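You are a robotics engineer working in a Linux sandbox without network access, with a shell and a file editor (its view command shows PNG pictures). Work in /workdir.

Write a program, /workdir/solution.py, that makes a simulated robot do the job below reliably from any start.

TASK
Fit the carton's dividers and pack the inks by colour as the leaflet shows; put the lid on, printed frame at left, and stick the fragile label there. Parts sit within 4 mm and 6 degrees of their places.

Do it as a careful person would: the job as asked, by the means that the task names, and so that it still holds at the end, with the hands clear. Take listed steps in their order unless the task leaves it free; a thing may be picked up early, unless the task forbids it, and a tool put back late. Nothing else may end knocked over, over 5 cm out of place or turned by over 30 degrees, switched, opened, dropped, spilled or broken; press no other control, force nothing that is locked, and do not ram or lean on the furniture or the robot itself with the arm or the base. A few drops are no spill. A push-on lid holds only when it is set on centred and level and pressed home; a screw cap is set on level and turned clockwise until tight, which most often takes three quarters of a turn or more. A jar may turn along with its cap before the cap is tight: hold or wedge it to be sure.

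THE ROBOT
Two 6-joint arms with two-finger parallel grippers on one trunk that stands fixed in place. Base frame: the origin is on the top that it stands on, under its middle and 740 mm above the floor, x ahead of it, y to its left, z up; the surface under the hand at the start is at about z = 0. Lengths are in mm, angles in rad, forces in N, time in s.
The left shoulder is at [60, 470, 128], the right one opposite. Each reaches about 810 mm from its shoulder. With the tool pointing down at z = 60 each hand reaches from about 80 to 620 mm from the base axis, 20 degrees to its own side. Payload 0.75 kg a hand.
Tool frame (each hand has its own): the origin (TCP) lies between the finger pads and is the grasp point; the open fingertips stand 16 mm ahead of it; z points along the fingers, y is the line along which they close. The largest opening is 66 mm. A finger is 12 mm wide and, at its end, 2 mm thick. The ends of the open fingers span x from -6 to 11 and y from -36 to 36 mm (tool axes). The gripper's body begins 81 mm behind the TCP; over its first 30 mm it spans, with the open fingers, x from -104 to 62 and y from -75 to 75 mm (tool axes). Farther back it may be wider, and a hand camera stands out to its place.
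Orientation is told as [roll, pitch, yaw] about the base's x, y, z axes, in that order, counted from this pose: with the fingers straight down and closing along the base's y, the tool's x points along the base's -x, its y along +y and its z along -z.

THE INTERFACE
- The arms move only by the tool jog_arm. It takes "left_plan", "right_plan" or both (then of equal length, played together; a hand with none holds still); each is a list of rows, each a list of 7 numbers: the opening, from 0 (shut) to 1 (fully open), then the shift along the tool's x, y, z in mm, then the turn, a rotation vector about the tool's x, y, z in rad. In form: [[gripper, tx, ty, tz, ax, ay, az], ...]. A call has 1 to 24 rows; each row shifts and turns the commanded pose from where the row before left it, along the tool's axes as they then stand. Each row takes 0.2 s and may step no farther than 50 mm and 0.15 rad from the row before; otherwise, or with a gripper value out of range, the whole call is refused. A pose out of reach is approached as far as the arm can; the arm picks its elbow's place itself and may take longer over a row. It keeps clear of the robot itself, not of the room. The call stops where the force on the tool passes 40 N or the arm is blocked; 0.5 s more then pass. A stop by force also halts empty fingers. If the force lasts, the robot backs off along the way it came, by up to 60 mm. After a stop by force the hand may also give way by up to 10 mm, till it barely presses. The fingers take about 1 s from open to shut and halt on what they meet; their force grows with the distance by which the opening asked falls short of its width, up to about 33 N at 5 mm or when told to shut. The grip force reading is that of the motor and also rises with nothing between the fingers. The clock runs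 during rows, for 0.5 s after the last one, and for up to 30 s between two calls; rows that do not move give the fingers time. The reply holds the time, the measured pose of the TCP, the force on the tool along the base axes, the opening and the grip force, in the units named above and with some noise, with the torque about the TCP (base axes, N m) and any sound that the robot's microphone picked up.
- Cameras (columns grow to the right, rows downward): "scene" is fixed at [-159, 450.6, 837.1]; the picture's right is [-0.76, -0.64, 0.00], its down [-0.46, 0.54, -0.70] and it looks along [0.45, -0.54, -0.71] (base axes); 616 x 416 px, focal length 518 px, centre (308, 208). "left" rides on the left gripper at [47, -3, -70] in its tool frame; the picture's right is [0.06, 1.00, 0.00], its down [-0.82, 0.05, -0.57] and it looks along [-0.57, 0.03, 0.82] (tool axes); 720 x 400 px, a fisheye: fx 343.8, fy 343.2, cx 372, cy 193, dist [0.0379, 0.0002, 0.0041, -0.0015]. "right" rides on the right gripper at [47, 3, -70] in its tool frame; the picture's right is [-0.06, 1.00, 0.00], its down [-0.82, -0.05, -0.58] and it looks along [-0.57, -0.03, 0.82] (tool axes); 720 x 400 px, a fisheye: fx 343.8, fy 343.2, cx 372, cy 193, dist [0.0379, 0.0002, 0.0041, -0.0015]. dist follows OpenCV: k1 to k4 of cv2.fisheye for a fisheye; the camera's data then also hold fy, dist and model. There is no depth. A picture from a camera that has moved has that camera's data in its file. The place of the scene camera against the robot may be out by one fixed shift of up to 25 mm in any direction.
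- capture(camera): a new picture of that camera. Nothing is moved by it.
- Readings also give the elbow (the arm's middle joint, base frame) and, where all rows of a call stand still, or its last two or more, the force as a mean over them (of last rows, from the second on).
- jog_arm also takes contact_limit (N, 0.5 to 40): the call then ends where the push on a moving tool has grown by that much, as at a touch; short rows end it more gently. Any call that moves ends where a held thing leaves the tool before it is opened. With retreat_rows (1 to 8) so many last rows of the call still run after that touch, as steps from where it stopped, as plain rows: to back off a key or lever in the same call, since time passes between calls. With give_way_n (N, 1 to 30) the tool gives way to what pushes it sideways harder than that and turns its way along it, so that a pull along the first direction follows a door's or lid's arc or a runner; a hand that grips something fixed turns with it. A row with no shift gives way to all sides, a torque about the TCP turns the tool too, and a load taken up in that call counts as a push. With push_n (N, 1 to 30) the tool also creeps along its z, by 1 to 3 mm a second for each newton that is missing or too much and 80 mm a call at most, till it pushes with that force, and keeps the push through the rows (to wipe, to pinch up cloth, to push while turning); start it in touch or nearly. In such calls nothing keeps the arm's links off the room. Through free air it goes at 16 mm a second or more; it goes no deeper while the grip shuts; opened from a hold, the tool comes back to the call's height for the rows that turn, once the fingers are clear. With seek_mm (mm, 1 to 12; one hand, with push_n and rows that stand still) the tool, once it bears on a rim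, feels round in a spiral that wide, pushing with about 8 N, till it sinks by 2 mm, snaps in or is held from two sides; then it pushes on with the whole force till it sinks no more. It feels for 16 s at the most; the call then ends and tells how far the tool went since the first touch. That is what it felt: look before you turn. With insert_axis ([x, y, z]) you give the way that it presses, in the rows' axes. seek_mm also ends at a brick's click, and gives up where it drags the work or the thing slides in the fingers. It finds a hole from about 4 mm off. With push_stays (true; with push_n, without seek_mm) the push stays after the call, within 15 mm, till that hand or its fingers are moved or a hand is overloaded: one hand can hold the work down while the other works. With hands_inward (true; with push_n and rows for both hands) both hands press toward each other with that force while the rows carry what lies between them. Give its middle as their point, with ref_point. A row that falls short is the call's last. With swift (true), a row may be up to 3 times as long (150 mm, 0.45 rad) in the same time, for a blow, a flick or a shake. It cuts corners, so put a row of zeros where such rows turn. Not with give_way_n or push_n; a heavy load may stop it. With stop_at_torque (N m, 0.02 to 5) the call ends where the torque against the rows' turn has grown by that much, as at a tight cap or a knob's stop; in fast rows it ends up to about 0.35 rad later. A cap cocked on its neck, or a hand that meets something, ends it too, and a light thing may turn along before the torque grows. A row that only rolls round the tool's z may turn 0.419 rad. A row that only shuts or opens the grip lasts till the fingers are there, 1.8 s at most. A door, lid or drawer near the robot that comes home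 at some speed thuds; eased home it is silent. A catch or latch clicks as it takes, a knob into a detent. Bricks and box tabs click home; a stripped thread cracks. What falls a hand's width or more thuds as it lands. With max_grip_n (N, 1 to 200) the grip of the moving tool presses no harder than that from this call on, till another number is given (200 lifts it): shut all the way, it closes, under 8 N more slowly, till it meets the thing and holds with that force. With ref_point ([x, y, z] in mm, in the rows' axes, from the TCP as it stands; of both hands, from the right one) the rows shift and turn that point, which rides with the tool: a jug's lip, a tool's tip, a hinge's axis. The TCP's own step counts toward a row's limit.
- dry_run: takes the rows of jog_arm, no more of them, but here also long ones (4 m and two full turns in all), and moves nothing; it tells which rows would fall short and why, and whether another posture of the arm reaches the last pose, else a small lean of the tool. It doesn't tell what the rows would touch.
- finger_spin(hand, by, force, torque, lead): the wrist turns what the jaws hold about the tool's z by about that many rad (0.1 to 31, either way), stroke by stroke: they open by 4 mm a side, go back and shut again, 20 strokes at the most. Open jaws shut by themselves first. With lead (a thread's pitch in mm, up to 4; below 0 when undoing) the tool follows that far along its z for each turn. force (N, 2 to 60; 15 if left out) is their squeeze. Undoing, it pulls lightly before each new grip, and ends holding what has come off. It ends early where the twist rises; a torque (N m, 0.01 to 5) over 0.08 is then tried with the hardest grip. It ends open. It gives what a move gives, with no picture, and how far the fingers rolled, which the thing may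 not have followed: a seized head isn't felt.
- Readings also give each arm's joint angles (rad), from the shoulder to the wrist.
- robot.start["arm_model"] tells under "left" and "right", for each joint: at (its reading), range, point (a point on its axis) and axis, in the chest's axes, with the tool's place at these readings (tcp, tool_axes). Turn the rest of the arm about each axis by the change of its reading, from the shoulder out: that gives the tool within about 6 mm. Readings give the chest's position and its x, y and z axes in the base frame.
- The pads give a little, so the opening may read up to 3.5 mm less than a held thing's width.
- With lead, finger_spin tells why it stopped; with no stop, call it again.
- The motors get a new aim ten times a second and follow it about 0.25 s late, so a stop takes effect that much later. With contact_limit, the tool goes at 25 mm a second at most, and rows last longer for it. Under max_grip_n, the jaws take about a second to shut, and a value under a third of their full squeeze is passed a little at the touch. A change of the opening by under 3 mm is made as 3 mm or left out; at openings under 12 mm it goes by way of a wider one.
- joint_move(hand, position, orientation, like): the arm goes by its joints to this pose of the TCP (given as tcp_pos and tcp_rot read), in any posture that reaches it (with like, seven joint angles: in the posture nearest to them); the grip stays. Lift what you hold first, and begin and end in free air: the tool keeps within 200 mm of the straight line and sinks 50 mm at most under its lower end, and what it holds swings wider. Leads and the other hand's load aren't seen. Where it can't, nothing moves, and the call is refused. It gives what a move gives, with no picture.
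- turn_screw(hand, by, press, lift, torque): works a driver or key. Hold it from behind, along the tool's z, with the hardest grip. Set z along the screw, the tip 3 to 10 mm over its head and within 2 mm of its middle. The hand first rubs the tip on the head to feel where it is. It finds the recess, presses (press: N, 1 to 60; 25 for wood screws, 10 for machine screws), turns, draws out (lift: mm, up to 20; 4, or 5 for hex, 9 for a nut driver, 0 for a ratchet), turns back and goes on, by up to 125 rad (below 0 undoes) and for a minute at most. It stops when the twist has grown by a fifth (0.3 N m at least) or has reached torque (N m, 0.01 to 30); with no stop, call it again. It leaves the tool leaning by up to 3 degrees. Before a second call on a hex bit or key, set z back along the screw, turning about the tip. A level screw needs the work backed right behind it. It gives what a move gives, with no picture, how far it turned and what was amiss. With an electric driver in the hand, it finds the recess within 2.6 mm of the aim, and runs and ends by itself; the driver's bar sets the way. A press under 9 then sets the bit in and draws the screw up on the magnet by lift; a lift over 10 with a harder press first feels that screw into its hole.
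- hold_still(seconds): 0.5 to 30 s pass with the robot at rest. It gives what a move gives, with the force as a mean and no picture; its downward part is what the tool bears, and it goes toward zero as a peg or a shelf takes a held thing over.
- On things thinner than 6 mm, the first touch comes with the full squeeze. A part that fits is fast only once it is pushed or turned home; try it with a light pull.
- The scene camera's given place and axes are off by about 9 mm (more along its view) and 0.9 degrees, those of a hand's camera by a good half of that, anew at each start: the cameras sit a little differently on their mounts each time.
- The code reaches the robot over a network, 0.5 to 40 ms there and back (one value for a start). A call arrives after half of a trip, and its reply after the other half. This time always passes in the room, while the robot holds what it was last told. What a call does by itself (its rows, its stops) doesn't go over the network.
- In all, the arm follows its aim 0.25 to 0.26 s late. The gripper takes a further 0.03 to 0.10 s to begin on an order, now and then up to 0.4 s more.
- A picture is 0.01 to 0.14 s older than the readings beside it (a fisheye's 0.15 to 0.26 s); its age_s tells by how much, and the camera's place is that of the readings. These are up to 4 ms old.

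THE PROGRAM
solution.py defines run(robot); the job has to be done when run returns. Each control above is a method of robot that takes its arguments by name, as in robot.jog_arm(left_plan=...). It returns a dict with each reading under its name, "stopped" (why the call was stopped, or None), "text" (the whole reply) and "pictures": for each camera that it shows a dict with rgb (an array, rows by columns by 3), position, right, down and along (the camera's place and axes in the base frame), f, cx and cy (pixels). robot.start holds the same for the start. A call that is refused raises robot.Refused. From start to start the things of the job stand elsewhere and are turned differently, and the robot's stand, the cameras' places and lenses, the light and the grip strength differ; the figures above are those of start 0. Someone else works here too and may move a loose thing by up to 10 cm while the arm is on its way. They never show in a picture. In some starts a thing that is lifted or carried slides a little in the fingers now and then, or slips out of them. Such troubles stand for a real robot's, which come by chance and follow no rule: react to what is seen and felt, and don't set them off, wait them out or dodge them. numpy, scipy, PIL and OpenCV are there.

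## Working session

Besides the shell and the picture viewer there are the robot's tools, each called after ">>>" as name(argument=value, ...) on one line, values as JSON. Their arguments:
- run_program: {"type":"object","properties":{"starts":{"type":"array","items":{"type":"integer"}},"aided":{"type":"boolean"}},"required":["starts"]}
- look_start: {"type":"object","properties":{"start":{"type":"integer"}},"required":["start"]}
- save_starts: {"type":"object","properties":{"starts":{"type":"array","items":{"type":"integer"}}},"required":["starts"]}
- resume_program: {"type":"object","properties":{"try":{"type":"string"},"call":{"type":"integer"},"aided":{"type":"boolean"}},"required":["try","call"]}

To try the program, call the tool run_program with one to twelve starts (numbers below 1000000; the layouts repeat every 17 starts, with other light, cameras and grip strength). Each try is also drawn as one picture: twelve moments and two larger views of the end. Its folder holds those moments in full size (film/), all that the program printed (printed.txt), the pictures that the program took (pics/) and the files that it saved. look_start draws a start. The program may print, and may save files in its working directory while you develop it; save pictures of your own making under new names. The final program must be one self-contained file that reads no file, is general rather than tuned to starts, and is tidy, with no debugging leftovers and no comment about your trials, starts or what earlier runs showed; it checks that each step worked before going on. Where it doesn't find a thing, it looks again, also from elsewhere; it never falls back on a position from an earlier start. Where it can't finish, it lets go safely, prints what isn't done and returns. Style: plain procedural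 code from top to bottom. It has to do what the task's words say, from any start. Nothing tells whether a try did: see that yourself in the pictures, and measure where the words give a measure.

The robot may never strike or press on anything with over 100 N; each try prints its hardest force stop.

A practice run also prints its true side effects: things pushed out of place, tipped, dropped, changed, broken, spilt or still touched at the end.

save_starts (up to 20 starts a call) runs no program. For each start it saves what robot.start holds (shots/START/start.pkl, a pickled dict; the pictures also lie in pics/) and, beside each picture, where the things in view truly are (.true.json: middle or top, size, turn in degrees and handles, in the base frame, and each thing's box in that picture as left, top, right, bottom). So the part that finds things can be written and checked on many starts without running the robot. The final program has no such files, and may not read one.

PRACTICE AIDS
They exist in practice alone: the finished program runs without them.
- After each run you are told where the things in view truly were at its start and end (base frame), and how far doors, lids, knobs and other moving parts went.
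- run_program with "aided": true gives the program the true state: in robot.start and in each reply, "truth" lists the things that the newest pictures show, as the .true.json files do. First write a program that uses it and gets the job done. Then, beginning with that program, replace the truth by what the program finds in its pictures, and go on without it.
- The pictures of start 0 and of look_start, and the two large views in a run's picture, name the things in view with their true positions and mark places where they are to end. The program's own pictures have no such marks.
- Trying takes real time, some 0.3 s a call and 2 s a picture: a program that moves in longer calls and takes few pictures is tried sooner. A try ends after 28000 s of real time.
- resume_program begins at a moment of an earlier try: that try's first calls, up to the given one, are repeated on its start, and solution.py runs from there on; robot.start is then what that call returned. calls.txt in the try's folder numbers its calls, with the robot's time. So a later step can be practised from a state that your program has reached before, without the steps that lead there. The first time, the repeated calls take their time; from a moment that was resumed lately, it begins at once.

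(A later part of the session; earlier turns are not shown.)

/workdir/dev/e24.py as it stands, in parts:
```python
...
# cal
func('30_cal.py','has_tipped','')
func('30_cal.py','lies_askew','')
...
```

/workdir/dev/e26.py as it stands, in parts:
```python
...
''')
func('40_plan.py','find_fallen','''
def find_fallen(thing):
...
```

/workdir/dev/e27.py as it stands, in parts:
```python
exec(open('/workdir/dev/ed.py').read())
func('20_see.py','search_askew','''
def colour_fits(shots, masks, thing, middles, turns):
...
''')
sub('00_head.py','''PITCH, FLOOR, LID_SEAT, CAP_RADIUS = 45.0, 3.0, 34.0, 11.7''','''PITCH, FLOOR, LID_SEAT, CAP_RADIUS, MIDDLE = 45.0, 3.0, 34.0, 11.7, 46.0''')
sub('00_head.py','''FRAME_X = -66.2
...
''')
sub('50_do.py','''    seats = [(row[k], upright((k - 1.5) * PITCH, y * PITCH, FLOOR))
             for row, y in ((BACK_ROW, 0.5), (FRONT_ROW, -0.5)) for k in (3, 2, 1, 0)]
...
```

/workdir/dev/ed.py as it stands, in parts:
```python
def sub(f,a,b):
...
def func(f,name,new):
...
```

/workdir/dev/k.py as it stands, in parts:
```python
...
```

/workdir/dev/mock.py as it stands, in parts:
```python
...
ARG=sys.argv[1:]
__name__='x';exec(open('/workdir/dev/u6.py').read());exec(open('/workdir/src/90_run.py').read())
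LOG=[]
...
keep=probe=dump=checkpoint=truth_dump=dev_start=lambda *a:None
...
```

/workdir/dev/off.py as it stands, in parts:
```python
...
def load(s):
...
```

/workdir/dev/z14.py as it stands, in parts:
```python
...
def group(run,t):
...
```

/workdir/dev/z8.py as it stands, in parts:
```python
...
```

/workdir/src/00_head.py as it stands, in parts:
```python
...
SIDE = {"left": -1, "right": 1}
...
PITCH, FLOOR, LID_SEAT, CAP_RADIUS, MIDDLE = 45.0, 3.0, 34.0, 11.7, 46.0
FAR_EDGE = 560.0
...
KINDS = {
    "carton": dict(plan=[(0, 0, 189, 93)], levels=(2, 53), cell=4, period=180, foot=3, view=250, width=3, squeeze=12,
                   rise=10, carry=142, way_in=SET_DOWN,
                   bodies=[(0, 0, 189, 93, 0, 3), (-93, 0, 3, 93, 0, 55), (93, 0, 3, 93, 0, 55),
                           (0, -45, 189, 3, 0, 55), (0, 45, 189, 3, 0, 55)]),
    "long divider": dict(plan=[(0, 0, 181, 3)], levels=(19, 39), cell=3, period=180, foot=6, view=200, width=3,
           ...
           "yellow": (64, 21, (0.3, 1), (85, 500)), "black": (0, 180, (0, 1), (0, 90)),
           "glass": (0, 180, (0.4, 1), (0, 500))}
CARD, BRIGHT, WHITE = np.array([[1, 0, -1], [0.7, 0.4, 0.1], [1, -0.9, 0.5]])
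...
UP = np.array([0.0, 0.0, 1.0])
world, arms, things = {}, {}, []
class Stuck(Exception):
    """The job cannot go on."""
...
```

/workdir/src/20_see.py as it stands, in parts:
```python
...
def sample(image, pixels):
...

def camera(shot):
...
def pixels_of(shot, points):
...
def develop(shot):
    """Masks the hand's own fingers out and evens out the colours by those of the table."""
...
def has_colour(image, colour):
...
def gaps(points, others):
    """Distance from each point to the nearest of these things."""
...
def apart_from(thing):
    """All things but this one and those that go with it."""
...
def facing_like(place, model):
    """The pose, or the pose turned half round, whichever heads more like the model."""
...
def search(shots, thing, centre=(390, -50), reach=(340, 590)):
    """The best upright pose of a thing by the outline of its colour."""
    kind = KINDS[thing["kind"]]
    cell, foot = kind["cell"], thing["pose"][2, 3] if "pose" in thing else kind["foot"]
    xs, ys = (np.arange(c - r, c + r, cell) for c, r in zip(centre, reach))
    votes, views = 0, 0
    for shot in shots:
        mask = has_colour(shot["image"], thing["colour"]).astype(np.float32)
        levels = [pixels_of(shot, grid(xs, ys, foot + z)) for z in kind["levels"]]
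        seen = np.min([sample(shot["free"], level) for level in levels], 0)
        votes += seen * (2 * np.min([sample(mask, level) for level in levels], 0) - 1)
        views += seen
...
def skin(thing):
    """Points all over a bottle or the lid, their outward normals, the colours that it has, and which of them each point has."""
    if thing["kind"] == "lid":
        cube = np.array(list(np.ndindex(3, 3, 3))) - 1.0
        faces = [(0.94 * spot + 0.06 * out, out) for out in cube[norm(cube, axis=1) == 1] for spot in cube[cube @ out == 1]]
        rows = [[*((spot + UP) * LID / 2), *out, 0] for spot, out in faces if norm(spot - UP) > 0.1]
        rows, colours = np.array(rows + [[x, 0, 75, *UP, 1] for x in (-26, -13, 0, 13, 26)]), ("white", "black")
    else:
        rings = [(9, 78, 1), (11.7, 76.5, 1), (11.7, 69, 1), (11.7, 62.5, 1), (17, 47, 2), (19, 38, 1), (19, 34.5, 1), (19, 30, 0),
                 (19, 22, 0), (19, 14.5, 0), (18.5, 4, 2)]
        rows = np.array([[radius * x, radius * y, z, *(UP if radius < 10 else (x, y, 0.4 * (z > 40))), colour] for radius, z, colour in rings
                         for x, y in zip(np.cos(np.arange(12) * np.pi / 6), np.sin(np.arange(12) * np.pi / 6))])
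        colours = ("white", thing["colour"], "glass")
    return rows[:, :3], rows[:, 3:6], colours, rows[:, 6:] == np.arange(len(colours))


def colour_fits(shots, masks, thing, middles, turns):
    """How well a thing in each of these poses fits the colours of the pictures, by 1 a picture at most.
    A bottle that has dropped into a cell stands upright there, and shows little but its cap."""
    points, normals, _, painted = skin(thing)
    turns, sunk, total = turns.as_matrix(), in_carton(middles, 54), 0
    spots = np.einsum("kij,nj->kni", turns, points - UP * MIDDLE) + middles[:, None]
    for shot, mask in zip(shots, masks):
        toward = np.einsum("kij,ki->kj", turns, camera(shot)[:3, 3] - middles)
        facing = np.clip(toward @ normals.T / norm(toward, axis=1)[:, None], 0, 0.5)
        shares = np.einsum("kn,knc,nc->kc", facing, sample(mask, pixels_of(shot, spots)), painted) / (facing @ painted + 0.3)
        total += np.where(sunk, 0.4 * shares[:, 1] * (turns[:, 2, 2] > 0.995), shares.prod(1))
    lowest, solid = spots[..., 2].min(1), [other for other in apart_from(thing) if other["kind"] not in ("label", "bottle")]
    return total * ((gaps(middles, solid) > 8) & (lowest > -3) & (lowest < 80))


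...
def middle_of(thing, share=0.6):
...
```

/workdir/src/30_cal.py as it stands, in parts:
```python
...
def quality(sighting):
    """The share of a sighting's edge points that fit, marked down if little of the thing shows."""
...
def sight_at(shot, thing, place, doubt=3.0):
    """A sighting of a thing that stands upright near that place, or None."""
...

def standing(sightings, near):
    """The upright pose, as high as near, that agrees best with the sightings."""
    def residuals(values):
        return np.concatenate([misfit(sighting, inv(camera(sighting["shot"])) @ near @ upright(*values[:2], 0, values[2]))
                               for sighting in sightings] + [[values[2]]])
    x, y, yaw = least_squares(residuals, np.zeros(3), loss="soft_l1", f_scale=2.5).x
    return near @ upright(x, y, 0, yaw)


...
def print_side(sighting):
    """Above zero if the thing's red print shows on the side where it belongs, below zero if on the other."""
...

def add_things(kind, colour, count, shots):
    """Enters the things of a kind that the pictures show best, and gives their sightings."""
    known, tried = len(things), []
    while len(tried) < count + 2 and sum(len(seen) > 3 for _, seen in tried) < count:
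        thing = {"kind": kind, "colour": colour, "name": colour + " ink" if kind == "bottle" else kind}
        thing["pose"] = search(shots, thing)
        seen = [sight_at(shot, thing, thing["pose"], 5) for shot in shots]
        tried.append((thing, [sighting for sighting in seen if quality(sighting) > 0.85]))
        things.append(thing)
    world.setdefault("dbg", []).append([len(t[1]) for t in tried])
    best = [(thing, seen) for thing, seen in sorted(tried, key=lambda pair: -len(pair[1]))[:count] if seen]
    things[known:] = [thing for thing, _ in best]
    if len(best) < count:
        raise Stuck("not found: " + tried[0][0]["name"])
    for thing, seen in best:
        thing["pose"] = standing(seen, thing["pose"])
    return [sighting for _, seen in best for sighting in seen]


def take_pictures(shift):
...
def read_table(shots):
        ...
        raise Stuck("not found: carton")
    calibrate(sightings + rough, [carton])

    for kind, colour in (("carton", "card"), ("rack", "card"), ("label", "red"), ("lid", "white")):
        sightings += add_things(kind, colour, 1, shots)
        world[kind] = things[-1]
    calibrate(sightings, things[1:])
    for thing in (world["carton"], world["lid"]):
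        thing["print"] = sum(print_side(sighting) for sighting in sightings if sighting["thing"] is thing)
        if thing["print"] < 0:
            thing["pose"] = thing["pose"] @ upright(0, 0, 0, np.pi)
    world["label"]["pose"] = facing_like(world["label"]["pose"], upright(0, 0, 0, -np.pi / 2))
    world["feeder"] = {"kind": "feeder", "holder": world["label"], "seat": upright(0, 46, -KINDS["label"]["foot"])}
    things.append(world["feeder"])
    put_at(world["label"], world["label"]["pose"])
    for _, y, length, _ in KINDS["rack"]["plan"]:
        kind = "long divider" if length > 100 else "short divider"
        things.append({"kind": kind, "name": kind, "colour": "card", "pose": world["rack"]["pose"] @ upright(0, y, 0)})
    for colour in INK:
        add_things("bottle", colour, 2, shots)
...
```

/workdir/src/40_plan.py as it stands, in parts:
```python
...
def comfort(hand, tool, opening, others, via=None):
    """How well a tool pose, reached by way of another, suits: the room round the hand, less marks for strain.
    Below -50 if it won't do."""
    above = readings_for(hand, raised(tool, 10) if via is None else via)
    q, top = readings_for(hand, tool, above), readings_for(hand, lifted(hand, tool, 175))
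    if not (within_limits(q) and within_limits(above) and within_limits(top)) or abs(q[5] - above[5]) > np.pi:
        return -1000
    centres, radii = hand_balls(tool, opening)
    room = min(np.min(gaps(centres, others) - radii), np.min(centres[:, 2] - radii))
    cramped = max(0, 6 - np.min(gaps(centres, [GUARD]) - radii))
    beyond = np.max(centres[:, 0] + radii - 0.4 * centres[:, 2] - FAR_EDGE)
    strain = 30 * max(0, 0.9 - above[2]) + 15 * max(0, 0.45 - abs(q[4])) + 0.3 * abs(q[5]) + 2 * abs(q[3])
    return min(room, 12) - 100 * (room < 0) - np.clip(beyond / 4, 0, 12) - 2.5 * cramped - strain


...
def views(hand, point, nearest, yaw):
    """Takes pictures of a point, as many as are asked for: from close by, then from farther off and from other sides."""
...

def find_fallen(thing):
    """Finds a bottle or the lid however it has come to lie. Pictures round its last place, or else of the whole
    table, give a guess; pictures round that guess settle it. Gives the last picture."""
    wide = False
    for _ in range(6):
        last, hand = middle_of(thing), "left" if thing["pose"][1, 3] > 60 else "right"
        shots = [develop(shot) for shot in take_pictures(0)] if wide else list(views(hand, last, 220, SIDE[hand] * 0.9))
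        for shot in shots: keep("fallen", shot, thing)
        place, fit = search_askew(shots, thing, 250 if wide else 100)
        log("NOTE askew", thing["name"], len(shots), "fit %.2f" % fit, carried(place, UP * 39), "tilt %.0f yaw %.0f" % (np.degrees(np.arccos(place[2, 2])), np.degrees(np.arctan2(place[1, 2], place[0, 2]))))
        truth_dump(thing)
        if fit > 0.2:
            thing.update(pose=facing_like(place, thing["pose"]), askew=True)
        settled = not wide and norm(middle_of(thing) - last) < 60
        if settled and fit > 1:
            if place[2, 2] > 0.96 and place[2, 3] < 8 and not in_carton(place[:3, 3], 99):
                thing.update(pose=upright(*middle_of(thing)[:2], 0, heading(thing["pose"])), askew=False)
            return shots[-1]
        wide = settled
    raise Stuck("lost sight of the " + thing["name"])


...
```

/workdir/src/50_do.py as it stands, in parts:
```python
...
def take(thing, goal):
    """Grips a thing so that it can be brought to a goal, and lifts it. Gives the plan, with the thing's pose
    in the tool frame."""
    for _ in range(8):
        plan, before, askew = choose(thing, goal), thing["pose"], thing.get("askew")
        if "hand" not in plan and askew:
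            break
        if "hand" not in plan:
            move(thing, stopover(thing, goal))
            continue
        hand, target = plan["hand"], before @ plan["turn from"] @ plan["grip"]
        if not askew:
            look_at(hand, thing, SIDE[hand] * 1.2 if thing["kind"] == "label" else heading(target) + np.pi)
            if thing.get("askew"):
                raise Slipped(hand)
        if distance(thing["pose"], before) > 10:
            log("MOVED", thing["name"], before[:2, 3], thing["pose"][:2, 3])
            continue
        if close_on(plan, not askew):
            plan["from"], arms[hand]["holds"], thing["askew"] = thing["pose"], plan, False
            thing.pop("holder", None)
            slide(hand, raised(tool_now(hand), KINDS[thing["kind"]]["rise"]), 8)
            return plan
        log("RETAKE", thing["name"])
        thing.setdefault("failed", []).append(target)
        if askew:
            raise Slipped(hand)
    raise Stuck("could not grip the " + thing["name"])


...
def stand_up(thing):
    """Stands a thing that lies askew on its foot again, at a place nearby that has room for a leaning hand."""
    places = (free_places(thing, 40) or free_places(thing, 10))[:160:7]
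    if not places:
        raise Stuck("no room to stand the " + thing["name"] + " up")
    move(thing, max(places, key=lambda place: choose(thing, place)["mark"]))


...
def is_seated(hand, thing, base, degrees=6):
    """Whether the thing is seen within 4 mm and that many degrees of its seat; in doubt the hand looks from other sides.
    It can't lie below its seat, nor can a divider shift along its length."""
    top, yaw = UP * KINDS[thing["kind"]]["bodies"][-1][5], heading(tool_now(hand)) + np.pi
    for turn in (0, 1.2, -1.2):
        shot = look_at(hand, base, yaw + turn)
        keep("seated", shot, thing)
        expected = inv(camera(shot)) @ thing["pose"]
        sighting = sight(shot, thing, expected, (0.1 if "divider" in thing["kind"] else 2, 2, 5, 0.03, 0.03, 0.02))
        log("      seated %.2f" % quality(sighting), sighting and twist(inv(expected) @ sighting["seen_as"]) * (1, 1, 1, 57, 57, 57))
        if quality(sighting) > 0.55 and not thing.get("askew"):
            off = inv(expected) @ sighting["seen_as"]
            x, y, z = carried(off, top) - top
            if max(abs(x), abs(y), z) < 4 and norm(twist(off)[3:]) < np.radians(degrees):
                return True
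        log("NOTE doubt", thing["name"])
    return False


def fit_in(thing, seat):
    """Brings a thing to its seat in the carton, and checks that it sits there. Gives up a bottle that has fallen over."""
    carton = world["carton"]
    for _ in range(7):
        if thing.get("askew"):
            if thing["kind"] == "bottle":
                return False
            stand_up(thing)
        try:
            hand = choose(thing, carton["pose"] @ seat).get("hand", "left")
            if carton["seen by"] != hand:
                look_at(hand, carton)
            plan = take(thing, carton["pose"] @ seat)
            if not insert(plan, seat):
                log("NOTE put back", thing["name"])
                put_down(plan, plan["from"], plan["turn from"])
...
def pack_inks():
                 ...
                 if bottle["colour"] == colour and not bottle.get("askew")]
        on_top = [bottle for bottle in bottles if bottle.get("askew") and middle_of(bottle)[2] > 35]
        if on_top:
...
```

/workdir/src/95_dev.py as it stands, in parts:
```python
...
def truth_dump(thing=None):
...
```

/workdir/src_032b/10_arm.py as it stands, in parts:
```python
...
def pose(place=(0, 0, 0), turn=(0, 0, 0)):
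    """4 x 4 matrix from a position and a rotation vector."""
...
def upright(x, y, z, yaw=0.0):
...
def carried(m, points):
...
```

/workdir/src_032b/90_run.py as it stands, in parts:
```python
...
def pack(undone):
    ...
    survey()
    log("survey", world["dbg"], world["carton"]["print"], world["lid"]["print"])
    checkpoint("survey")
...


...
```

```bash
cd /workdir && cat dev/z10.py dev/off.py dev/lg.sh; for s in 0 1 2 3 4 6 8; do echo "== $s"; grep -E "DROP|SLIPPED|askew|TRUE|STUCK" runs/034_start$s/log.txt | cut -c1-170 | head -24; done; ls runs | grep 034
```

```text
exec(open('/workdir/dev/k.py').read())
exec(open('/workdir/dev/z8.py').read().split("if len(sys.argv)")[0].split("\n",1)[1])
ims=[]
cases=[('033_start2',382,409,(308,-102,46)),('033_start0',512,526,(395,43,20)),('033_start3',480,498,(401,-120,19)),('033_start6',400,414,(315,-86,22)),('033_start4',461,480,(159,-66,19)),('033_start1',346,361,(285,-86,71)),
 ('033_start0',362,381,(277,-16,70)),('033_start3',344,365,(292,-53,67)),('033_start0',480,491,(457,-161,19)),('033_start2',345,361,(168,-156,19)),('033_start4',337,353,(427,-185,19)),('033_start4',413,422,(68,-233,19)),('032_start45',400,420,(0,0,0)),('032_start41',670,690,(0,0,0))]
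for run,a,b,p in cases:
    D=list(kfiles(run,'look',a,b));shots=[d['shot'] for d in D];d=kload(D[0]['file'])
    thing=[x for x in things if x['kind']==d['thing']['kind'] and np.allclose(x['pose'],d['thing']['pose'])][0]
    t=time.time();P,f=search_askew(shots,thing,120);print(run,len(shots),'%.1fs fit %.2f'%(time.time()-t,f),carried(P,UP*39),p,'tilt %.0f'%np.degrees(np.arccos(P[2,2])))
    if len(sys.argv)>1 and cases.index((run,a,b,p)) in eval(sys.argv[1]):
        o=overlay(shots,thing,P);ims+=o+[o[0]*0]*(5-len(o))
if ims: show(ims,5,0.8)
import pickle,sys,time,glob
exec(''.join(open(f).read() for f in sorted(glob.glob('/workdir/src/[0-3]*.py'))))
np.set_printoptions(precision=2,suppress=True,linewidth=220)
def load(s):
    D=pickle.load(open(glob.glob(f'/workdir/runs/*_start{s}/data.pkl')[-1] if isinstance(s,str) else f'/workdir/runs/009_start{s}/data.pkl','rb'))
    for h in SIDE: arms[h]=dict(errors=np.zeros(18),gain=np.ones(3,np.float32))
    for x in D['shots']: x['lens']=x.pop('pic')
    return D['shots'],D['truth']
def draw(shot,sightings,scale=2):
    im=cv2.resize(shot['image'].clip(0,255).astype(np.uint8),None,fx=scale,fy=scale,interpolation=cv2.INTER_CUBIC)
    for g in sightings:
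        e,p,n,_=edge_pixels(shot,g['thing'],g['seen_as'])
        if len(e)<2: continue
        o,f=edge_offsets(shot,e,p,n,2)
        for u,k in zip(p,f&(abs(o)<1)): cv2.circle(im,tuple(((u+.5)*scale-.5).round().astype(int).tolist()),1,(255,0,255) if k else (0,255,255),-1)
    return im[::-1,::-1]
def show(ims,cols,scale=1,name='a'):
    ims=[cv2.resize(i,None,fx=scale,fy=scale,interpolation=cv2.INTER_AREA) for i in ims]
    while len(ims)%cols: ims.append(ims[0]*0)
    cv2.imwrite(f'/workdir/view/{name}.png',np.vstack([np.hstack(ims[k:k+cols]) for k in range(0,len(ims),cols)])[...,::-1])
#!/bin/sh
# compact log of the recovery lines: lg.sh RUN_startS
sed -n '/CHECK dividers/,$p' /workdir/runs/$1/log.txt | grep -v ' e0 \| T \|hover\|true-est\|refresh\|seated\|SLIPPED.*None\|in hand' | sed 's/  */ /g; s/array//g; s/NOTE //; s/\.[0-9]\([], ]\)/\1/g; s/\.\([], ]\)/\1/g; s/SLIPPED.*/SLIP/; s/ ink//; s/ mark / m/; s/\[ /[/g; s/ \]/]/g; s/[(),]//g; s/lower end.*height/h/' | awk '{ if ($2=="TRUE"||$2=="h"||$2=="SLIP") {$1=""; printf "%s", $0} else printf "\n%s", $0}' | cut -c1-${2:-170}; echo
== 0
  426 NOTE DROP blue ink 0 17 [307.9 114.2  28.8]
  430 SLIPPED blue ink (array([295. ,  71.2, 100.4]), array([ 387.3, -259.1,    0. ]))
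  452 NOTE askew blue ink 5 fit 0.47 [ 383.4 -250.1   34.8] tilt 45 yaw -66
  452    TRUE []
  476 NOTE askew blue ink 5 fit 1.64 [ 388.1 -258.8   38. ] tilt 1 yaw 145
  476    TRUE [(array([ 390.7, -257.1,   38.5]), 129, 0)]
  502 SLIPPED blue ink (array([ 389.1, -245.7,   99.9]), array([ 388.6, -258.4,    0. ]))
  521 NOTE askew blue ink 5 fit 2.23 [ 354.6 -215.6   17.2] tilt 89 yaw 128
  521    TRUE [(array([ 356.7, -215.1,   18.5]), -141, 90)]
  547 NOTE askew blue ink 5 fit 2.05 [ 355.1 -215.3   18.6] tilt 87 yaw 128
  547    TRUE [(array([ 356.7, -215.1,   18.5]), -141, 90)]
  559    TRUE [(array([270.9,   2.9,  29.5]), 0, 1), (array([268.9,  47.9,  29.5]), 2, 1), (array([268.9,  91.9,  29.5]), 0, 0)]
  582 NOTE DROP blue ink 9 15 [ 56.7 117.8  95.4]
  586 SLIPPED blue ink (array([291.2,  70.9, 100.2]), array([ 489.4, -156.9,    0. ]))
  609 NOTE askew blue ink 5 fit 0.71 [328.4 -70.8  20.5] tilt 88 yaw -145
  609    TRUE [(array([327.4, -66.2,  21.5]), -63, 90), (array([ 356.4, -215.2,   18.5]), -141, 90)]
  638 NOTE askew blue ink 5 fit 1.90 [326.3 -67.1  21.7] tilt 86 yaw -152
  638    TRUE [(array([327.4, -66.2,  21.5]), -63, 90), (array([ 356.4, -215.2,   18.5]), -141, 90)]
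  648    TRUE [(array([270.2,   4. ,  29.5]), 0, 1), (array([269.2,  49. ,  29.5]), 2, 1), (array([269.2,  93. ,  29.5]), 0, 0)]
  677 SLIPPED green ink (array([ 286.1, -241.9,   98.2]), array([ 280.5, -268.7,    0. ]))
  702 NOTE askew green ink 5 fit 1.53 [ 227.  -288.6   16.9] tilt 89 yaw -160
  702    TRUE [(array([ 230. , -287.9,   18.5]), 109, 90)]
  731 NOTE askew green ink 5 fit 1.78 [ 226.3 -288.3   19.2] tilt 86 yaw -161
  731    TRUE [(array([ 230. , -287.9,   18.5]), 109, 90)]
== 1
  362 NOTE DROP yellow ink 14 13 [67.5 22.5 95. ]
  365 SLIPPED yellow ink (array([ 426.6, -180.1,   99.3]), array([ 478.3, -244.2,    0. ]))
  381 NOTE askew yellow ink 5 fit 1.90 [ 504.8 -289.9   15.9] tilt 95 yaw -56
  381    TRUE [(array([ 504.4, -289.2,   18.5]), -148, 90)]
  404 NOTE askew yellow ink 5 fit 2.75 [ 503.1 -289.    17.2] tilt 94 yaw -57
  404    TRUE [(array([ 504.4, -289.2,   18.5]), -148, 90)]
  424    TRUE [(array([275.8, -66.4,  29.5]), 0, 0), (array([276.8, -21.4,  29.5]), 1, 1), (array([276.8,  24.6,  29.5]), 1, 0)]
  490 NOTE DROP red ink 7 12 [106.2  27.6 105.8]
  494 SLIPPED red ink (array([298.3, -40.7,  99.8]), array([ 274. , -238.8,    0. ]))
  514 NOTE askew red ink 5 fit 0.36 [415.6  66.7  77.5] tilt 54 yaw -171
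  514    TRUE [(array([ 300.7, -155.7,   40.5]), 78, 9)]
  530 NOTE askew red ink 5 fit 1.18 [424.   71.4  79.7] tilt 59 yaw 150
  530    TRUE [(array([ 300.7, -155.7,   40.5]), 78, 9)]
  555 SLIPPED red ink None
  572 NOTE askew red ink 5 fit 1.50 [ 610.  -113.9   32.8] tilt 53 yaw -170
  572    TRUE [(array([ 300.7, -155.7,   40.5]), 78, 9)]
  587 NOTE askew red ink 5 fit 0.98 [598.7 -94.   28.8] tilt 117 yaw -49
  587    TRUE [(array([ 300.7, -155.7,   40.5]), 78, 9)]
  672 NOTE askew red ink 20 fit 1.48 [ 600.4 -115.6   39.8] tilt 60 yaw 179
  672    TRUE [(array([ 300.7, -155.7,   40.5]), 78, 9)]
  700 NOTE askew red ink 5 fit 1.02 [ 591.4 -110.7   40. ] tilt 51 yaw -112
  700    TRUE [(array([ 300.7, -155.7,   40.5]), 78, 9)]
  721 SLIPPED red ink None
  736 NOTE askew red ink 5 fit 1.01 [ 591.8 -109.7   39.4] tilt 50 yaw -115
== 2
  331 NOTE DROP yellow ink 13 13 [67.5 22.5 95. ]
  335 SLIPPED yellow ink (array([ 299.6, -108.9,   99.2]), array([ 148.1, -132.7,    0. ]))
  358 NOTE askew yellow ink 5 fit 1.51 [ 299.5 -109.5   48.1] tilt 5 yaw -4
  358    TRUE [(array([ 301.2, -108.6,   45.5]), 15, 0)]
  417    TRUE [(array([279. , -87.8,  29.5]), 0, 0), (array([278. , -43.8,  29.5]), 1, 0), (array([277. ,   2.2,  29.5]), 0, 0)]
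  646 NOTE DROP green ink 24 27 [37.7 -8.  96.4]
  653 SLIPPED green ink (array([254.2, -64.5,  97.5]), array([ 355.3, -425.7,    0. ]))
  676 NOTE askew green ink 5 fit 1.98 [264.3 -58.   67.2] tilt 102 yaw 113
  676    TRUE [(array([264. , -58.2,  68.5]), 29, 99)]
  703 SLIPPED green ink None
  726 NOTE askew green ink 5 fit 2.05 [264.5 -59.2  68. ] tilt 103 yaw 112
  726    TRUE [(array([263. , -59.2,  68.5]), 30, 99)]
  745 SLIPPED green ink None
  770 NOTE askew green ink 5 fit 2.10 [264.4 -59.2  67.9] tilt 103 yaw 113
  770    TRUE [(array([263. , -59.2,  68.5]), 30, 99)]
  785 SLIPPED green ink None
  808 NOTE askew green ink 5 fit 2.04 [276.1 -64.2  67.2] tilt 102 yaw 114
  808    TRUE [(array([263. , -59.2,  68.5]), 31, 98)]
  833 SLIPPED green ink None
  854 NOTE askew green ink 5 fit 2.16 [278.1 -67.   67.5] tilt 102 yaw 116
  854    TRUE [(array([263. , -62.2,  68.5]), 34, 99)]
  878 SLIPPED green ink None
  901 NOTE askew green ink 5 fit 2.06 [282.7 -65.7  67.8] tilt 104 yaw 114
  901    TRUE [(array([262. , -62.2,  68.5]), 32, 99)]
== 3
  459 NOTE DROP green ink 8 11 [-54.   46.2  98.8]
  463 SLIPPED green ink (array([288.9,  57.2, 100.3]), array([428.5,  15.8,   0. ]))
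  484 NOTE askew green ink 5 fit 0.62 [333.6  35.2  41.5] tilt 1 yaw -93
  484    TRUE []
  570 NOTE askew green ink 20 fit 1.70 [333.7  35.4  41.2] tilt 1 yaw -32
  570    TRUE [(array([333.6,  36. ,  42.5]), 163, 0)]
  602 NOTE askew green ink 5 fit 0.55 [334.2  35.4  42. ] tilt 2 yaw -121
  602    TRUE [(array([333.6,  36. ,  42.5]), 163, 0)]
  687 NOTE askew green ink 20 fit 1.67 [333.6  35.6  41.3] tilt 1 yaw -49
  687    TRUE [(array([333.6,  36. ,  42.5]), 163, 0)]
  718 NOTE askew green ink 5 fit 0.54 [334.   35.5  41.4] tilt 1 yaw -175
  718    TRUE [(array([333.6,  36. ,  42.5]), 163, 0)]
  803 NOTE askew green ink 20 fit 1.70 [333.3  35.9  41.5] tilt 1 yaw -70
  803    TRUE [(array([333.6,  36. ,  42.5]), 163, 0)]
  803 STUCK lost sight of the green ink
== 4
  329 NOTE DROP yellow ink 8 16 [230.   63.3 107.8]
  333 SLIPPED yellow ink (array([285.1, -88.7,  98.3]), array([ 298.4, -371.2,    0. ]))
  356 NOTE askew yellow ink 5 fit 0.13 [ 272.4 -100.8   33.8] tilt 6 yaw -128
  356    TRUE []
  442 NOTE askew yellow ink 20 fit 0.36 [ 785.5 -240.2   29.5] tilt 62 yaw -159
  442    TRUE []
  469 NOTE askew yellow ink 5 fit 0.86 [ 805.1 -247.5   30.2] tilt 130 yaw -173
  469    TRUE []
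  551 NOTE askew yellow ink 20 fit 0.34 [ 799.1 -222.6   29.9] tilt 62 yaw -111
  551    TRUE []
  577 NOTE askew yellow ink 5 fit 0.81 [ 836.7 -239.5   25.1] tilt 72 yaw -176
  577    TRUE []
  660 NOTE askew yellow ink 20 fit 0.34 [ 795.  -203.    29.6] tilt 62 yaw -109
  660    TRUE []
  660 STUCK lost sight of the yellow ink
== 6
  432 NOTE DROP blue ink 16 18 [-22.5  22.5  95. ]
  437 SLIPPED blue ink (array([284.3,  83.9, 100. ]), array([ 470.1, -236.8,    0. ]))
  461 NOTE askew blue ink 5 fit 2.20 [359.1  61.1  21.6] tilt 93 yaw -2
  461    TRUE [(array([360.1,  62.6,  21.5]), 90, 90)]
  481 NOTE askew blue ink 5 fit 2.43 [359.5  61.5  22.2] tilt 91 yaw -2
  481    TRUE [(array([360.1,  62.6,  21.5]), 90, 90)]
  500    TRUE [(array([262.8,  14.6,  29.5]), -1, 0), (array([263.8,  59.6,  29.5]), 1, 2), (array([263.8, 103.6,  29.5]), 0, 1)]
  564 NOTE DROP green ink 12 34 [139.7  11.   98.4]
  572 SLIPPED green ink (array([284.4, 127. ,  98.1]), array([ 283.8, -186.2,    0. ]))
  598 NOTE askew green ink 5 fit 0.43 [ 262.9 -149.1   15.9] tilt 94 yaw -103
  598    TRUE [(array([ 262.9, -143.5,   19.5]), 167, 90)]
  630 NOTE askew green ink 5 fit 2.16 [ 262.3 -144.7   20.6] tilt 89 yaw -103
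  630    TRUE [(array([ 262.9, -143.5,   19.5]), 167, 90)]
  648    TRUE [(array([262.7,  15. ,  30.5]), -1, 0), (array([263.7,  60. ,  30.5]), 0, 0), (array([263.7, 104. ,  30.5]), 0, 1)]
  678 NOTE DROP green ink 3 32 [ 405.  -146.1   92.4]
  686 SLIPPED green ink (array([287.5, 125.8,  94.5]), array([ 117.6, -342.2,    0. ]))
  712 NOTE askew green ink 5 fit 0.00 [237.8 -22.3  49.9] tilt 5 yaw -6
  712    TRUE [(array([ 263.1, -143.5,   19.5]), 167, 90)]
  799 NOTE askew green ink 20 fit 0.88 [ 120.7 -342.    39.3] tilt 3 yaw 16
  799    TRUE [(array([ 263.1, -143.5,   19.5]), 167, 90)]
  844 NOTE askew green ink 5 fit 1.06 [ 122.1 -341.4   40.8] tilt 0 yaw -7
  844    TRUE [(array([ 123.1, -341.5,   39.5]), 15, 0), (array([ 263.1, -143.5,   19.5]), 167, 90)]
  901    TRUE [(array([263.9,  15.1,  30.5]), -1, 0), (array([263.9,  60.1,  30.5]), -1, 0), (array([263.9, 104.1,  30.5]), 0, 1)]
  925 NOTE DROP yellow ink 36 39 [-9.1 -9.9 94.2]
== 8
  396 NOTE DROP blue ink 12 13 [-22.5  22.5  95. ]
  400 SLIPPED blue ink (array([289.1,   2.7,  99.3]), array([ 261.7, -223.4,    0. ]))
  416 NOTE askew blue ink 5 fit 2.21 [276.6  43.4  72. ] tilt 98 yaw 75
  416    TRUE [(array([278.1,  44.1,  71.5]), 161, 93)]
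  496    TRUE [(array([268.3, -63.8,  29.5]), 0, 0), (array([268.3, -18.8,  29.5]), -1, 0), (array([267.3,  27.2,  29.5]), 0, 0)]
  741 NOTE DROP red ink 24 23 [-67.5 -22.5  95. ]
  748 SLIPPED red ink (array([241.7,  48. ,  95.7]), array([ 427.1, -385.6,    0. ]))
  760 NOTE askew red ink 5 fit 1.84 [262.5  51.2  76.4] tilt 27 yaw -6
  760    TRUE [(array([262.4,  50.3,  76.5]), 149, 34)]
  808    TRUE [(array([269.4, -63.7,  30.5]), -1, 0), (array([270.4, -18.7,  30.5]), 0, 0), (array([269.4,  26.3,  30.5]), 0, 1)]
  879 NOTE DROP lid 15 19 [-38.8  47.   96.2]
  881 SLIPPED lid (array([458.1, 266.9,  98.9]), array([462.5, 303.8,   0. ]))
  904 NOTE askew lid 5 fit 3.24 [472.4 302.5  38.6] tilt 3 yaw 177
  904    TRUE [(array([472.9, 302.6,  38.5]), -93, 0)]
034_start0
034_start1
034_start2
034_start3
034_start4
034_start6
034_start7
034_start8
```

```bash
cd /workdir && cat > /tmp/e1.py <<'EOF'
exec(open('/workdir/dev/ed.py').read())
sub('00_head.py','''           "glass": (0, 180, (0.4, 1), (0, 500))}''','''           "glass": (0, 180, (0.4, 1), (0, 500)), "pale": (0, 180, (0, 0.16), (85, 500))}''')
sub('20_see.py','''    cell, foot = kind["cell"], thing["pose"][2, 3] if "pose" in thing else kind["foot"]''',
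 '''    cell, foot = kind["cell"], thing["pose"][2, 3] if "pose" in thing and not thing.get("askew") else kind["foot"]''')
sub('20_see.py','''colours = ("white", thing["colour"], "glass")''','''colours = ("pale", thing["colour"], "glass")''')
func('20_see.py','colour_fits','''
def colour_fits(shots, masks, thing, middles, turns):
    """How well a thing in each of these poses fits the colours of the pictures, by 1 a picture at most."""
    points, normals, _, painted = skin(thing)
    turns, total = turns.as_matrix(), 0
    spots = np.einsum("kij,nj->kni", turns, points - UP * MIDDLE) + middles[:, None]
    for shot, mask in zip(shots, masks):
        toward = np.einsum("kij,ki->kj", turns, camera(shot)[:3, 3] - middles)
        facing = np.clip(toward @ normals.T / norm(toward, axis=1)[:, None], 0, 0.5)
        shares = np.einsum("kn,knc,nc->kc", facing, sample(mask, pixels_of(shot, spots)), painted) / (facing @ painted + 0.3)
        total += shares.prod(1)
    lowest, solid = spots[..., 2].min(1), [other for other in apart_from(thing) if other["kind"] not in ("label", "bottle")]
    return total * ((gaps(middles, solid) > 8) & (lowest > -3) & (lowest < 90) & (middles[:, 0] < FAR_EDGE + 15))
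''')
func('20_see.py','search_askew','''
def colour_masks(shot, thing):
    """Where a picture shows each of a thing's colours, leaving out the other things of its colour."""
    masks = np.dstack([has_colour(shot["image"], colour) for colour in skin(thing)[2]]) * shot["free"][..., None]
    for other in apart_from(thing):
        if other.get("colour") == thing["colour"]:
            corners = [(x * (length / 2 + rounding), y * (width / 2 + rounding), z * height) for x in (-1, 1) for y in (-1, 1)
                       for z in (0, 1) for _, _, length, width, rounding, height in KINDS[other["kind"]]["bodies"]]
            cv2.fillConvexPoly(masks, cv2.convexHull(pixels_of(shot, carried(other["pose"], corners)).astype(np.int32)), 0)
    return masks


def search_askew(shots, thing, spread):
    """The pose, at any tilt, in which a bottle or the lid fits the pictures best, and that fit. Many poses are tried,
    near where it was and flat on the table farther off. The best ones are varied by less and less."""
    masks, last = [colour_masks(shot, thing) for shot in shots], middle_of(thing)[:2]
    is_lid, chance = thing["kind"] == "lid", np.random.default_rng(0)
    flat = Rotation.from_rotvec(chance.uniform(0, 2 * np.pi, (24000, 1)) * UP) * Rotation.from_rotvec((0, 0 if is_lid else np.pi / 2, 0))
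    turns = Rotation.concatenate([Rotation.random(12000, chance), flat])
    middles = np.r_[np.c_[chance.normal(last, 50, (12000, 2)), chance.uniform(10, 120, 12000)],
                    np.c_[chance.normal(last, spread, (24000, 2)), np.full(24000, MIDDLE if is_lid else 20)]]
    for scale in 0.72 ** np.arange(10):
        blurred = [cv2.GaussianBlur(mask, (0, 0), 1.5 + 4 * scale) for mask in masks]
        fits = np.concatenate([colour_fits(shots, blurred, thing, middles[k:k + 3000], turns[k:k + 3000])
                               for k in range(0, len(middles), 3000)])
        best = np.argsort(-fits)[:int(10 + 150 * scale)]
        found = pose(middles[best[0]], turns[best[0]].as_rotvec()) @ pose(-UP * MIDDLE), fits[best[0]]
        parents, sway = np.resize(best, 3000), scale * (np.arange(3000) >= len(best))[:, None]
        middles = middles[parents] + sway * chance.normal(0, 9, (3000, 3))
        turns = Rotation.from_rotvec(sway * chance.normal(0, 0.15 if is_lid else 0.35, (3000, 3))) * turns[parents]
    return found
''')
func('20_see.py','in_carton','''
def is_over(point, thing, margin=0):
    """Whether a point lies over a thing's outline, or within a margin of it."""
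    return np.all(np.abs(carried(inv(thing["pose"]), point)[:2]) < np.divide(KINDS[thing["kind"]]["plan"][0][2:], 2) + margin)
''')
sub('30_cal.py','''def standing(sightings, near):''','''def good_sightings(shots, thing, place):
    return [sighting for sighting in (sight_at(shot, thing, place, 5) for shot in shots) if quality(sighting) > 0.85]


def standing(sightings, near):''')
sub('30_cal.py','''        seen = [sight_at(shot, thing, thing["pose"], 5) for shot in shots]
        tried.append((thing, [sighting for sighting in seen if quality(sighting) > 0.85]))
''','''        tried.append((thing, good_sightings(shots, thing, thing["pose"])))
''')
sub('30_cal.py','''def add_things(''','''def print_round(place, sightings):
    """The pose of the carton or the lid, turned half round if its print shows on the wrong side."""
    log("      print", sum(map(print_side, sightings)))
    return place @ upright(0, 0, 0, np.pi * (sum(map(print_side, sightings)) < 0))


def add_things(''')
sub('30_cal.py','''        thing["print"] = sum(print_side(sighting) for sighting in sightings if sighting["thing"] is thing)
        if thing["print"] < 0:
            thing["pose"] = thing["pose"] @ upright(0, 0, 0, np.pi)
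''','''        thing["pose"] = print_round(thing["pose"], [sighting for sighting in sightings if sighting["thing"] is thing])
''')
sub('90_run.py','''world["dbg"], world["carton"]["print"], world["lid"]["print"])''','''world["dbg"])''')
func('40_plan.py','find_fallen','''
def find_standing(shots, thing, *area):
    """Whether several pictures show a thing standing upright on the table, the mat or the carton's floor. Notes where."""
    place = search(shots, thing, *area)
    place[2, 3] = FLOOR * sum(is_over(place[:3, 3], world[base]) for base in ("mat", "carton"))
    seen = good_sightings(shots, thing, place)
    log("NOTE standing", thing["name"], len(seen), len(shots), place[:3, 3])
    if len(seen) > 2:
        place = standing(seen, place)
        thing.update(pose=print_round(place, seen) if thing["kind"] == "lid" else place, askew=False)
    return len(seen) > 2


def find_fallen(thing):
    """Finds a bottle or the lid however it has come to lie. Pictures round its last place, or else of the whole
    table, give a guess; pictures round that guess settle it. Gives the last picture."""
    thing["holder"], wide = None, False
    for _ in range(6):
        last, hand = middle_of(thing), "left" if thing["pose"][1, 3] > 60 else "right"
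        shots = [develop(shot) for shot in take_pictures(0)] if wide else list(views(hand, last, 220, SIDE[hand] * 0.9))
        for shot in shots: keep("fallen", shot, thing)
        if not shots:
            break
        if find_standing(shots, thing) if wide else find_standing(shots, thing, last[:2], (230, 230)):
            truth_dump(thing)
            return shots[-1]
        place, fit = search_askew(shots, thing, 250 if wide else 100)
        log("NOTE askew", thing["name"], len(shots), "fit %.2f" % fit, carried(place, UP * 39), "tilt %.0f yaw %.0f" % (np.degrees(np.arccos(place[2, 2])), np.degrees(np.arctan2(place[1, 2], place[0, 2]))))
        truth_dump(thing)
        fit /= 2.3 if thing["kind"] == "lid" else 1
        if fit > 0.2:
            thing.update(pose=facing_like(place, thing["pose"]), askew=True)
        settled = not wide and norm(middle_of(thing) - last) < 60
        if settled and fit > 1:
            return shots[-1]
        wide = settled
    raise Stuck("lost sight of the " + thing["name"])
''')
sub('50_do.py','''            plan["from"], arms[hand]["holds"], thing["askew"] = thing["pose"], plan, False
            thing.pop("holder", None)
''','''            plan["from"], arms[hand]["holds"] = thing["pose"], plan
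            thing.update(holder=None, askew=False)
''')
sub('50_do.py','''quality(sighting) > 0.55 and not thing.get("askew"):''','''quality(sighting) > 0.55 and thing["holder"]:''')
sub('50_do.py','''and checks that it sits there. Gives up a bottle that has fallen over."""
    carton = world["carton"]
    for _ in range(7):
        if thing.get("askew"):
            if thing["kind"] == "bottle":
                return False
            stand_up(thing)
''','''and checks that it sits there. Gives up a bottle that has fallen."""
    carton = world["carton"]
    for _ in range(7):
        if thing["kind"] == "bottle" and (thing.get("askew") or world.get("knocked")):
            return False
        if thing.get("askew"):
            stand_up(thing)
''')
sub('50_do.py','''if bottle.get("askew") and middle_of(bottle)[2] > 35]''','''if is_over(middle_of(bottle), world["carton"], 22)]''')
sub('50_do.py','''"""Stands a thing that lies askew on its foot again, at a place nearby that has room for a leaning hand."""''','''"""Stands a fallen thing on its foot again, at a place nearby that has room for a leaning hand."""''')
sub('40_plan.py','''+ 0.3 * abs(q[5]) + 2 * abs(q[3])''','''+ 5 * (q[4] < 0) + 0.3 * abs(q[5]) + 2 * abs(q[3])''')
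EOF
python3 /tmp/e1.py && grep -n "in_carton\|\"print\"\|\['print'\]" src/*.py dev/k.py dev/mock.py dev/z12.py dev/z15.py dev/sum.py; cat dev/z15.py; cat > dev/z16.py <<'EOF'
import sys
sys.argv=sys.argv[:1]+['x']+sys.argv[1:]
exec(open('/workdir/dev/z14.py').read())
log=lambda *a: print('   ',*a)
import re
for run in ['034_start%d'%s for s in (0,1,2,3,4,6,7,8)]:
    L=open(f'/workdir/runs/{run}/log.txt').read().split('\n')
    ts=[(float(l.split()[0]),l,L[k+1]) for k,l in enumerate(L) if 'NOTE askew' in l]
    seen=set()
    for t,l,tr in ts:
        key=re.sub(r'\.\d*','',tr[6:])+l.split()[5]
        if key in seen: continue
        seen.add(key)
        shots,thing=group(run,t)
        world['mat']=pickle.load(open(f'/workdir/runs/{run}/state_survey.pkl','rb'))[0]['mat']
        print(run,re.sub(' +',' ',l),re.sub(' +',' ',tr[6:])[:100])
        wide=len(shots)>6
        if find_standing(shots,thing) if wide else find_standing(shots,thing,middle_of(thing)[:2],(230,230)): print('    => standing',thing['pose'][:3,3]);continue
        P,f=search_askew(shots,thing,250 if wide else 100);print('    => fit %.2f'%f,carried(P,UP*39),'tilt %.0f'%np.degrees(np.arccos(P[2,2])),flush=True)
EOF
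timeout 560 python3 dev/z16.py > /tmp/z16.txt 2>&1; sed 's/NOTE //; s/array//g' /tmp/z16.txt | awk '/^034/{printf "\n%s\n", substr($0,5,150); next}{printf "%s", $0}'
```

```text
import sys;sys.argv=['x','lib']
exec(open('/workdir/dev/mock.py').read())
for s in range(17):
    layout(s);g=carton_goal();lid=world['lid'];put_at(world['carton'],g);lid['pose']=raised(g,LID_SEAT);things[:]=[things[0],world['rack'],world['label'],world['feeder'],lid]
    p=choose(world['label'],label_goal(lid));h=p['hand']
    print(s,g[:2,3],h,'%.0f'%p['mark'],readings_for(h,world['label']['pose']@p['grip'])[3:5],readings_for(h,label_goal(lid)@p['putting grip'])[3:5])

start0  452 askew blue ink 5 fit 0.47 [ 383.4 -250.1 34.8] tilt 45 yaw -66  TRUE []
    standing blue ink 0 5 [322.47 -56.3    3.  ]    => fit 1.38 [ 389.16 -261.41   37.17] tilt 6
start0  476 askew blue ink 5 fit 1.64 [ 388.1 -258.8 38. ] tilt 1 yaw 145  TRUE [(([ 390.7, -257.1, 38.5]), 129, 0)]
    standing blue ink 5 5 [ 388.18 -257.62    0.  ]    => standing [ 387.94 -258.81    0.  ]
start0  521 askew blue ink 5 fit 2.23 [ 354.6 -215.6 17.2] tilt 89 yaw 128  TRUE [(([ 356.7, -215.1, 18.5]), -141, 90)]
    standing blue ink 0 5 [ 334.06 -175.65    0.  ]    => fit 2.33 [ 354.78 -215.74   17.4 ] tilt 89
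start0  609 askew blue ink 5 fit 0.71 [328.4 -70.8 20.5] tilt 88 yaw -145  TRUE [(([327.4, -66.2, 21.5]), -63, 90), (([ 356.4, -215.2, 18.5]), -141, 9
    standing blue ink 0 5 [281.23 -64.05   3.  ]    => fit 0.74 [328.   -70.63  20.64] tilt 88
start0  702 askew green ink 5 fit 1.53 [ 227. -288.6 16.9] tilt 89 yaw -160  TRUE [(([ 230. , -287.9, 18.5]), 109, 90)]
    standing green ink 0 5 [ 198.62 -304.37    0.  ]    => fit 1.62 [ 227.24 -288.34   16.16] tilt 91
start0  801 askew green ink 5 fit 0.66 [ 89. -46.2 38.6] tilt 1 yaw -139  TRUE [(([ 89.9, -47.4, 38.5]), 0, 0), (([ 229.9, -287.4, 18.5]), 109, 90)]
    standing green ink 5 5 [ 89.55 -45.18   0.  ]    => standing [ 89.23 -46.52   0.  ]
start0  891 askew green ink 20 fit 1.45 [ 88.7 -47.2 39.6] tilt 3 yaw -19  TRUE [(([ 89.9, -47.4, 38.5]), 0, 0), (([ 229.9, -287.4, 18.5]), 109, 90)]
    standing green ink 7 20 [ 90.  -47.5   0. ]    => standing [ 88.98 -47.07   0.  ]
start1  381 askew yellow ink 5 fit 1.90 [ 504.8 -289.9 15.9] tilt 95 yaw -56  TRUE [(([ 504.4, -289.2, 18.5]), -148, 90)]
    standing yellow ink 0 5 [ 481.62 -282.64    0.  ]    => fit 2.08 [ 505.03 -290.26   15.93] tilt 94
start1  514 askew red ink 5 fit 0.36 [415.6 66.7 77.5] tilt 54 yaw -171  TRUE [(([ 300.7, -155.7, 40.5]), 78, 9)]
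    standing red ink 0 5 [ 300.79 -160.67    0.  ]    => fit 1.10 [ 300.43 -155.78   39.42] tilt 7
start1  672 askew red ink 20 fit 1.48 [ 600.4 -115.6 39.8] tilt 60 yaw 179  TRUE [(([ 300.7, -155.7, 40.5]), 78, 9)]
    standing red ink 0 20 [597.5   2.5   0. ]    => fit 1.39 [ 568.79 -118.44   33.25] tilt 62
start2  358 askew yellow ink 5 fit 1.51 [ 299.5 -109.5 48.1] tilt 5 yaw -4  TRUE [(([ 301.2, -108.6, 45.5]), 15, 0)]
    standing yellow ink 5 5 [ 304.58 -108.89    6.  ]    => standing [ 302.7  -109.59    6.  ]
start2  676 askew green ink 5 fit 1.98 [264.3 -58. 67.2] tilt 102 yaw 113  TRUE [(([264. , -58.2, 68.5]), 29, 99)]
    standing green ink 0 5 [249.24 -29.47   6.  ]    => fit 1.96 [264.29 -58.21  66.99] tilt 102
start2  726 askew green ink 5 fit 2.05 [264.5 -59.2 68. ] tilt 103 yaw 112  TRUE [(([263. , -59.2, 68.5]), 30, 99)]
    standing green ink 0 5 [248.84 -30.92   6.  ]    => fit 2.12 [264.43 -58.98  67.75] tilt 102
start2  808 askew green ink 5 fit 2.04 [276.1 -64.2 67.2] tilt 102 yaw 114  TRUE [(([263. , -59.2, 68.5]), 31, 98)]
    standing green ink 0 5 [258.97 -37.21   6.  ]    => fit 2.11 [276.29 -64.25  67.28] tilt 102
start2  854 askew green ink 5 fit 2.16 [278.1 -67. 67.5] tilt 102 yaw 116  TRUE [(([263. , -62.2, 68.5]), 34, 99)]
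    standing green ink 1 5 [260.56 -39.76   6.  ]    => fit 2.25 [278.33 -67.58  67.72] tilt 103
start2  901 askew green ink 5 fit 2.06 [282.7 -65.7 67.8] tilt 104 yaw 114  TRUE [(([262. , -62.2, 68.5]), 32, 99)]
    standing green ink 1 5 [264.75 -37.7    6.  ]    => fit 2.12 [282.43 -65.93  67.75] tilt 104
start3  484 askew green ink 5 fit 0.62 [333.6 35.2 41.5] tilt 1 yaw -93  TRUE []
    standing green ink 5 5 [333.92  37.16   3.  ]    => standing [333.7   35.61   3.  ]
start3  570 askew green ink 20 fit 1.70 [333.7 35.4 41.2] tilt 1 yaw -32  TRUE [(([333.6, 36. , 42.5]), 163, 0)]
    standing green ink 11 20 [335.  35.   3.]    => standing [333.69  35.72   3.  ]
start3  602 askew green ink 5 fit 0.55 [334.2 35.4 42. ] tilt 2 yaw -121  TRUE [(([333.6, 36. , 42.5]), 163, 0)]
    standing green ink 5 5 [336.27  37.9    3.  ]    => standing [333.65  35.55   3.  ]
start4  356 askew yellow ink 5 fit 0.13 [ 272.4 -100.8 33.8] tilt 6 yaw -128  TRUE []
    standing yellow ink 4 5 [ 322.58 -281.19    0.  ]    => standing [ 322.77 -282.1     0.  ]
start4  442 askew yellow ink 20 fit 0.36 [ 785.5 -240.2 29.5] tilt 62 yaw -159  TRUE []
    standing yellow ink 7 20 [ 322.5 -282.5    0. ]    => standing [ 322.45 -282.08    0.  ]
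start6  461 askew blue ink 5 fit 2.20 [359.1 61.1 21.6] tilt 93 yaw -2  TRUE [(([360.1, 62.6, 21.5]), 90, 90)]
    standing blue ink 0 5 [394.26  78.86   0.  ]    => fit 2.27 [359.    61.33  22.19] tilt 92
start6  598 askew green ink 5 fit 0.43 [ 262.9 -149.1 15.9] tilt 94 yaw -103  TRUE [(([ 262.9, -143.5, 19.5]), 167, 90)]
    standing green ink 0 5 [199.44 259.46   0.  ]    => fit 0.47 [ 262.34 -147.33   17.44] tilt 94
start6  712 askew green ink 5 fit 0.00 [237.8 -22.3 49.9] tilt 5 yaw -6  TRUE [(([ 263.1, -143.5, 19.5]), 167, 90)]
    standing green ink 0 5 [200.01 258.27   0.  ]    => fit 0.00 [263.96  92.83  19.25] tilt 165
start6  799 askew green ink 20 fit 0.88 [ 120.7 -342. 39.3] tilt 3 yaw 16  TRUE [(([ 263.1, -143.5, 19.5]), 167, 90)]
    standing green ink 4 20 [ 120.  -342.5    0. ]    => standing [ 120.98 -342.35    0.  ]
start6  844 askew green ink 5 fit 1.06 [ 122.1 -341.4 40.8] tilt 0 yaw -7  TRUE [(([ 123.1, -341.5, 39.5]), 15, 0), (([ 263.1, -143.5, 19.5]), 167, 90
    standing green ink 5 5 [ 123.62 -339.42    0.  ]    => standing [ 122.61 -341.33    0.  ]
start6  963 askew yellow ink 5 fit 2.04 [237.7 71.8 71.8] tilt 93 yaw 129  TRUE [(([238.3, 72.3, 71.5]), 38, 93)]
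    standing yellow ink 1 5 [218.49  94.66   3.  ]    => fit 2.12 [237.78  71.81  71.84] tilt 93
start7  473 askew green ink 5 fit 0.13 [ 330.1 -141. 15.9] tilt 93 yaw -29  TRUE []
    standing green ink 3 5 [ 328.35 -139.22    0.  ]    => standing [ 329.73 -141.01    0.  ]
start7  561 askew green ink 20 fit 2.25 [ 330. -140.5 39.2] tilt 1 yaw -171  TRUE []
    standing green ink 10 20 [ 330. -140.    0.]    => standing [ 329.84 -140.7     0.  ]
start7  596 askew green ink 5 fit 1.30 [ 330.3 -140.5 39.1] tilt 1 yaw -163  TRUE [(([ 329.2, -141.5, 39.5]), -177, 0)]
    standing green ink 5 5 [ 329.83 -140.51    0.  ]    => standing [ 329.89 -140.67    0.  ]
start7  780 askew yellow ink 5 fit 1.48 [234.6 19. 68.3] tilt 101 yaw 114  TRUE [(([235.4, 19.4, 68.5]), -156, 98)]
    standing yellow ink 2 5 [218.6   47.47   6.  ]    => fit 2.79 [234.65  18.97  68.04] tilt 100
start7  994 askew lid 5 fit 1.63 [243.7 -40.4 48.9] tilt 3 yaw -74  TRUE [(([476.4, 383.8, 38.5]), 32, 0)]
    standing lid 0 5 [  53.69 -113.35    0.  ]    => fit 1.08 [373.5   -3.33  85.3 ] tilt 96
start7  1028 askew lid 5 fit 1.61 [264.3 9.7 42.1] tilt 4 yaw 176  TRUE [(([476.4, 382.8, 38.5]), 32, 0)]
    standing lid 0 5 [  49.8  -134.66    0.  ]    => fit 1.00 [369.24  -6.15  92.62] tilt 103
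start7  1145 askew lid 5 fit 1.62 [241.2 -41.9 48.4] tilt 4 yaw -21  TRUE [(([476.4, 381.8, 38.5]), 32, 0)]
    standing lid 0 5 [  35.08 -136.6     0.  ]    => fit 1.08 [359.48   9.14 103.83] tilt 127
start8  416 askew blue ink 5 fit 2.21 [276.6 43.4 72. ] tilt 98 yaw 75  TRUE [(([278.1, 44.1, 71.5]), 161, 93)]
    standing blue ink 0 5 [289.14  80.2    3.  ]    => fit 2.29 [277.04  43.73  71.73] tilt 97
start8  760 askew red ink 5 fit 1.84 [262.5 51.2 76.4] tilt 27 yaw -6  TRUE [(([262.4, 50.3, 76.5]), 149, 34)]
    standing red ink 0 5 [301.72  78.     3.  ]    => fit 2.25 [262.15  51.61  75.54] tilt 30
start8  904 askew lid 5 fit 3.24 [472.4 302.5 38.6] tilt 3 yaw 177  TRUE [(([472.9, 302.6, 38.5]), -93, 0)]
    standing lid 5 5 [472.09 300.87   0.  ]          print 10.0    => standing [472.03 302.45   0.  ]
```

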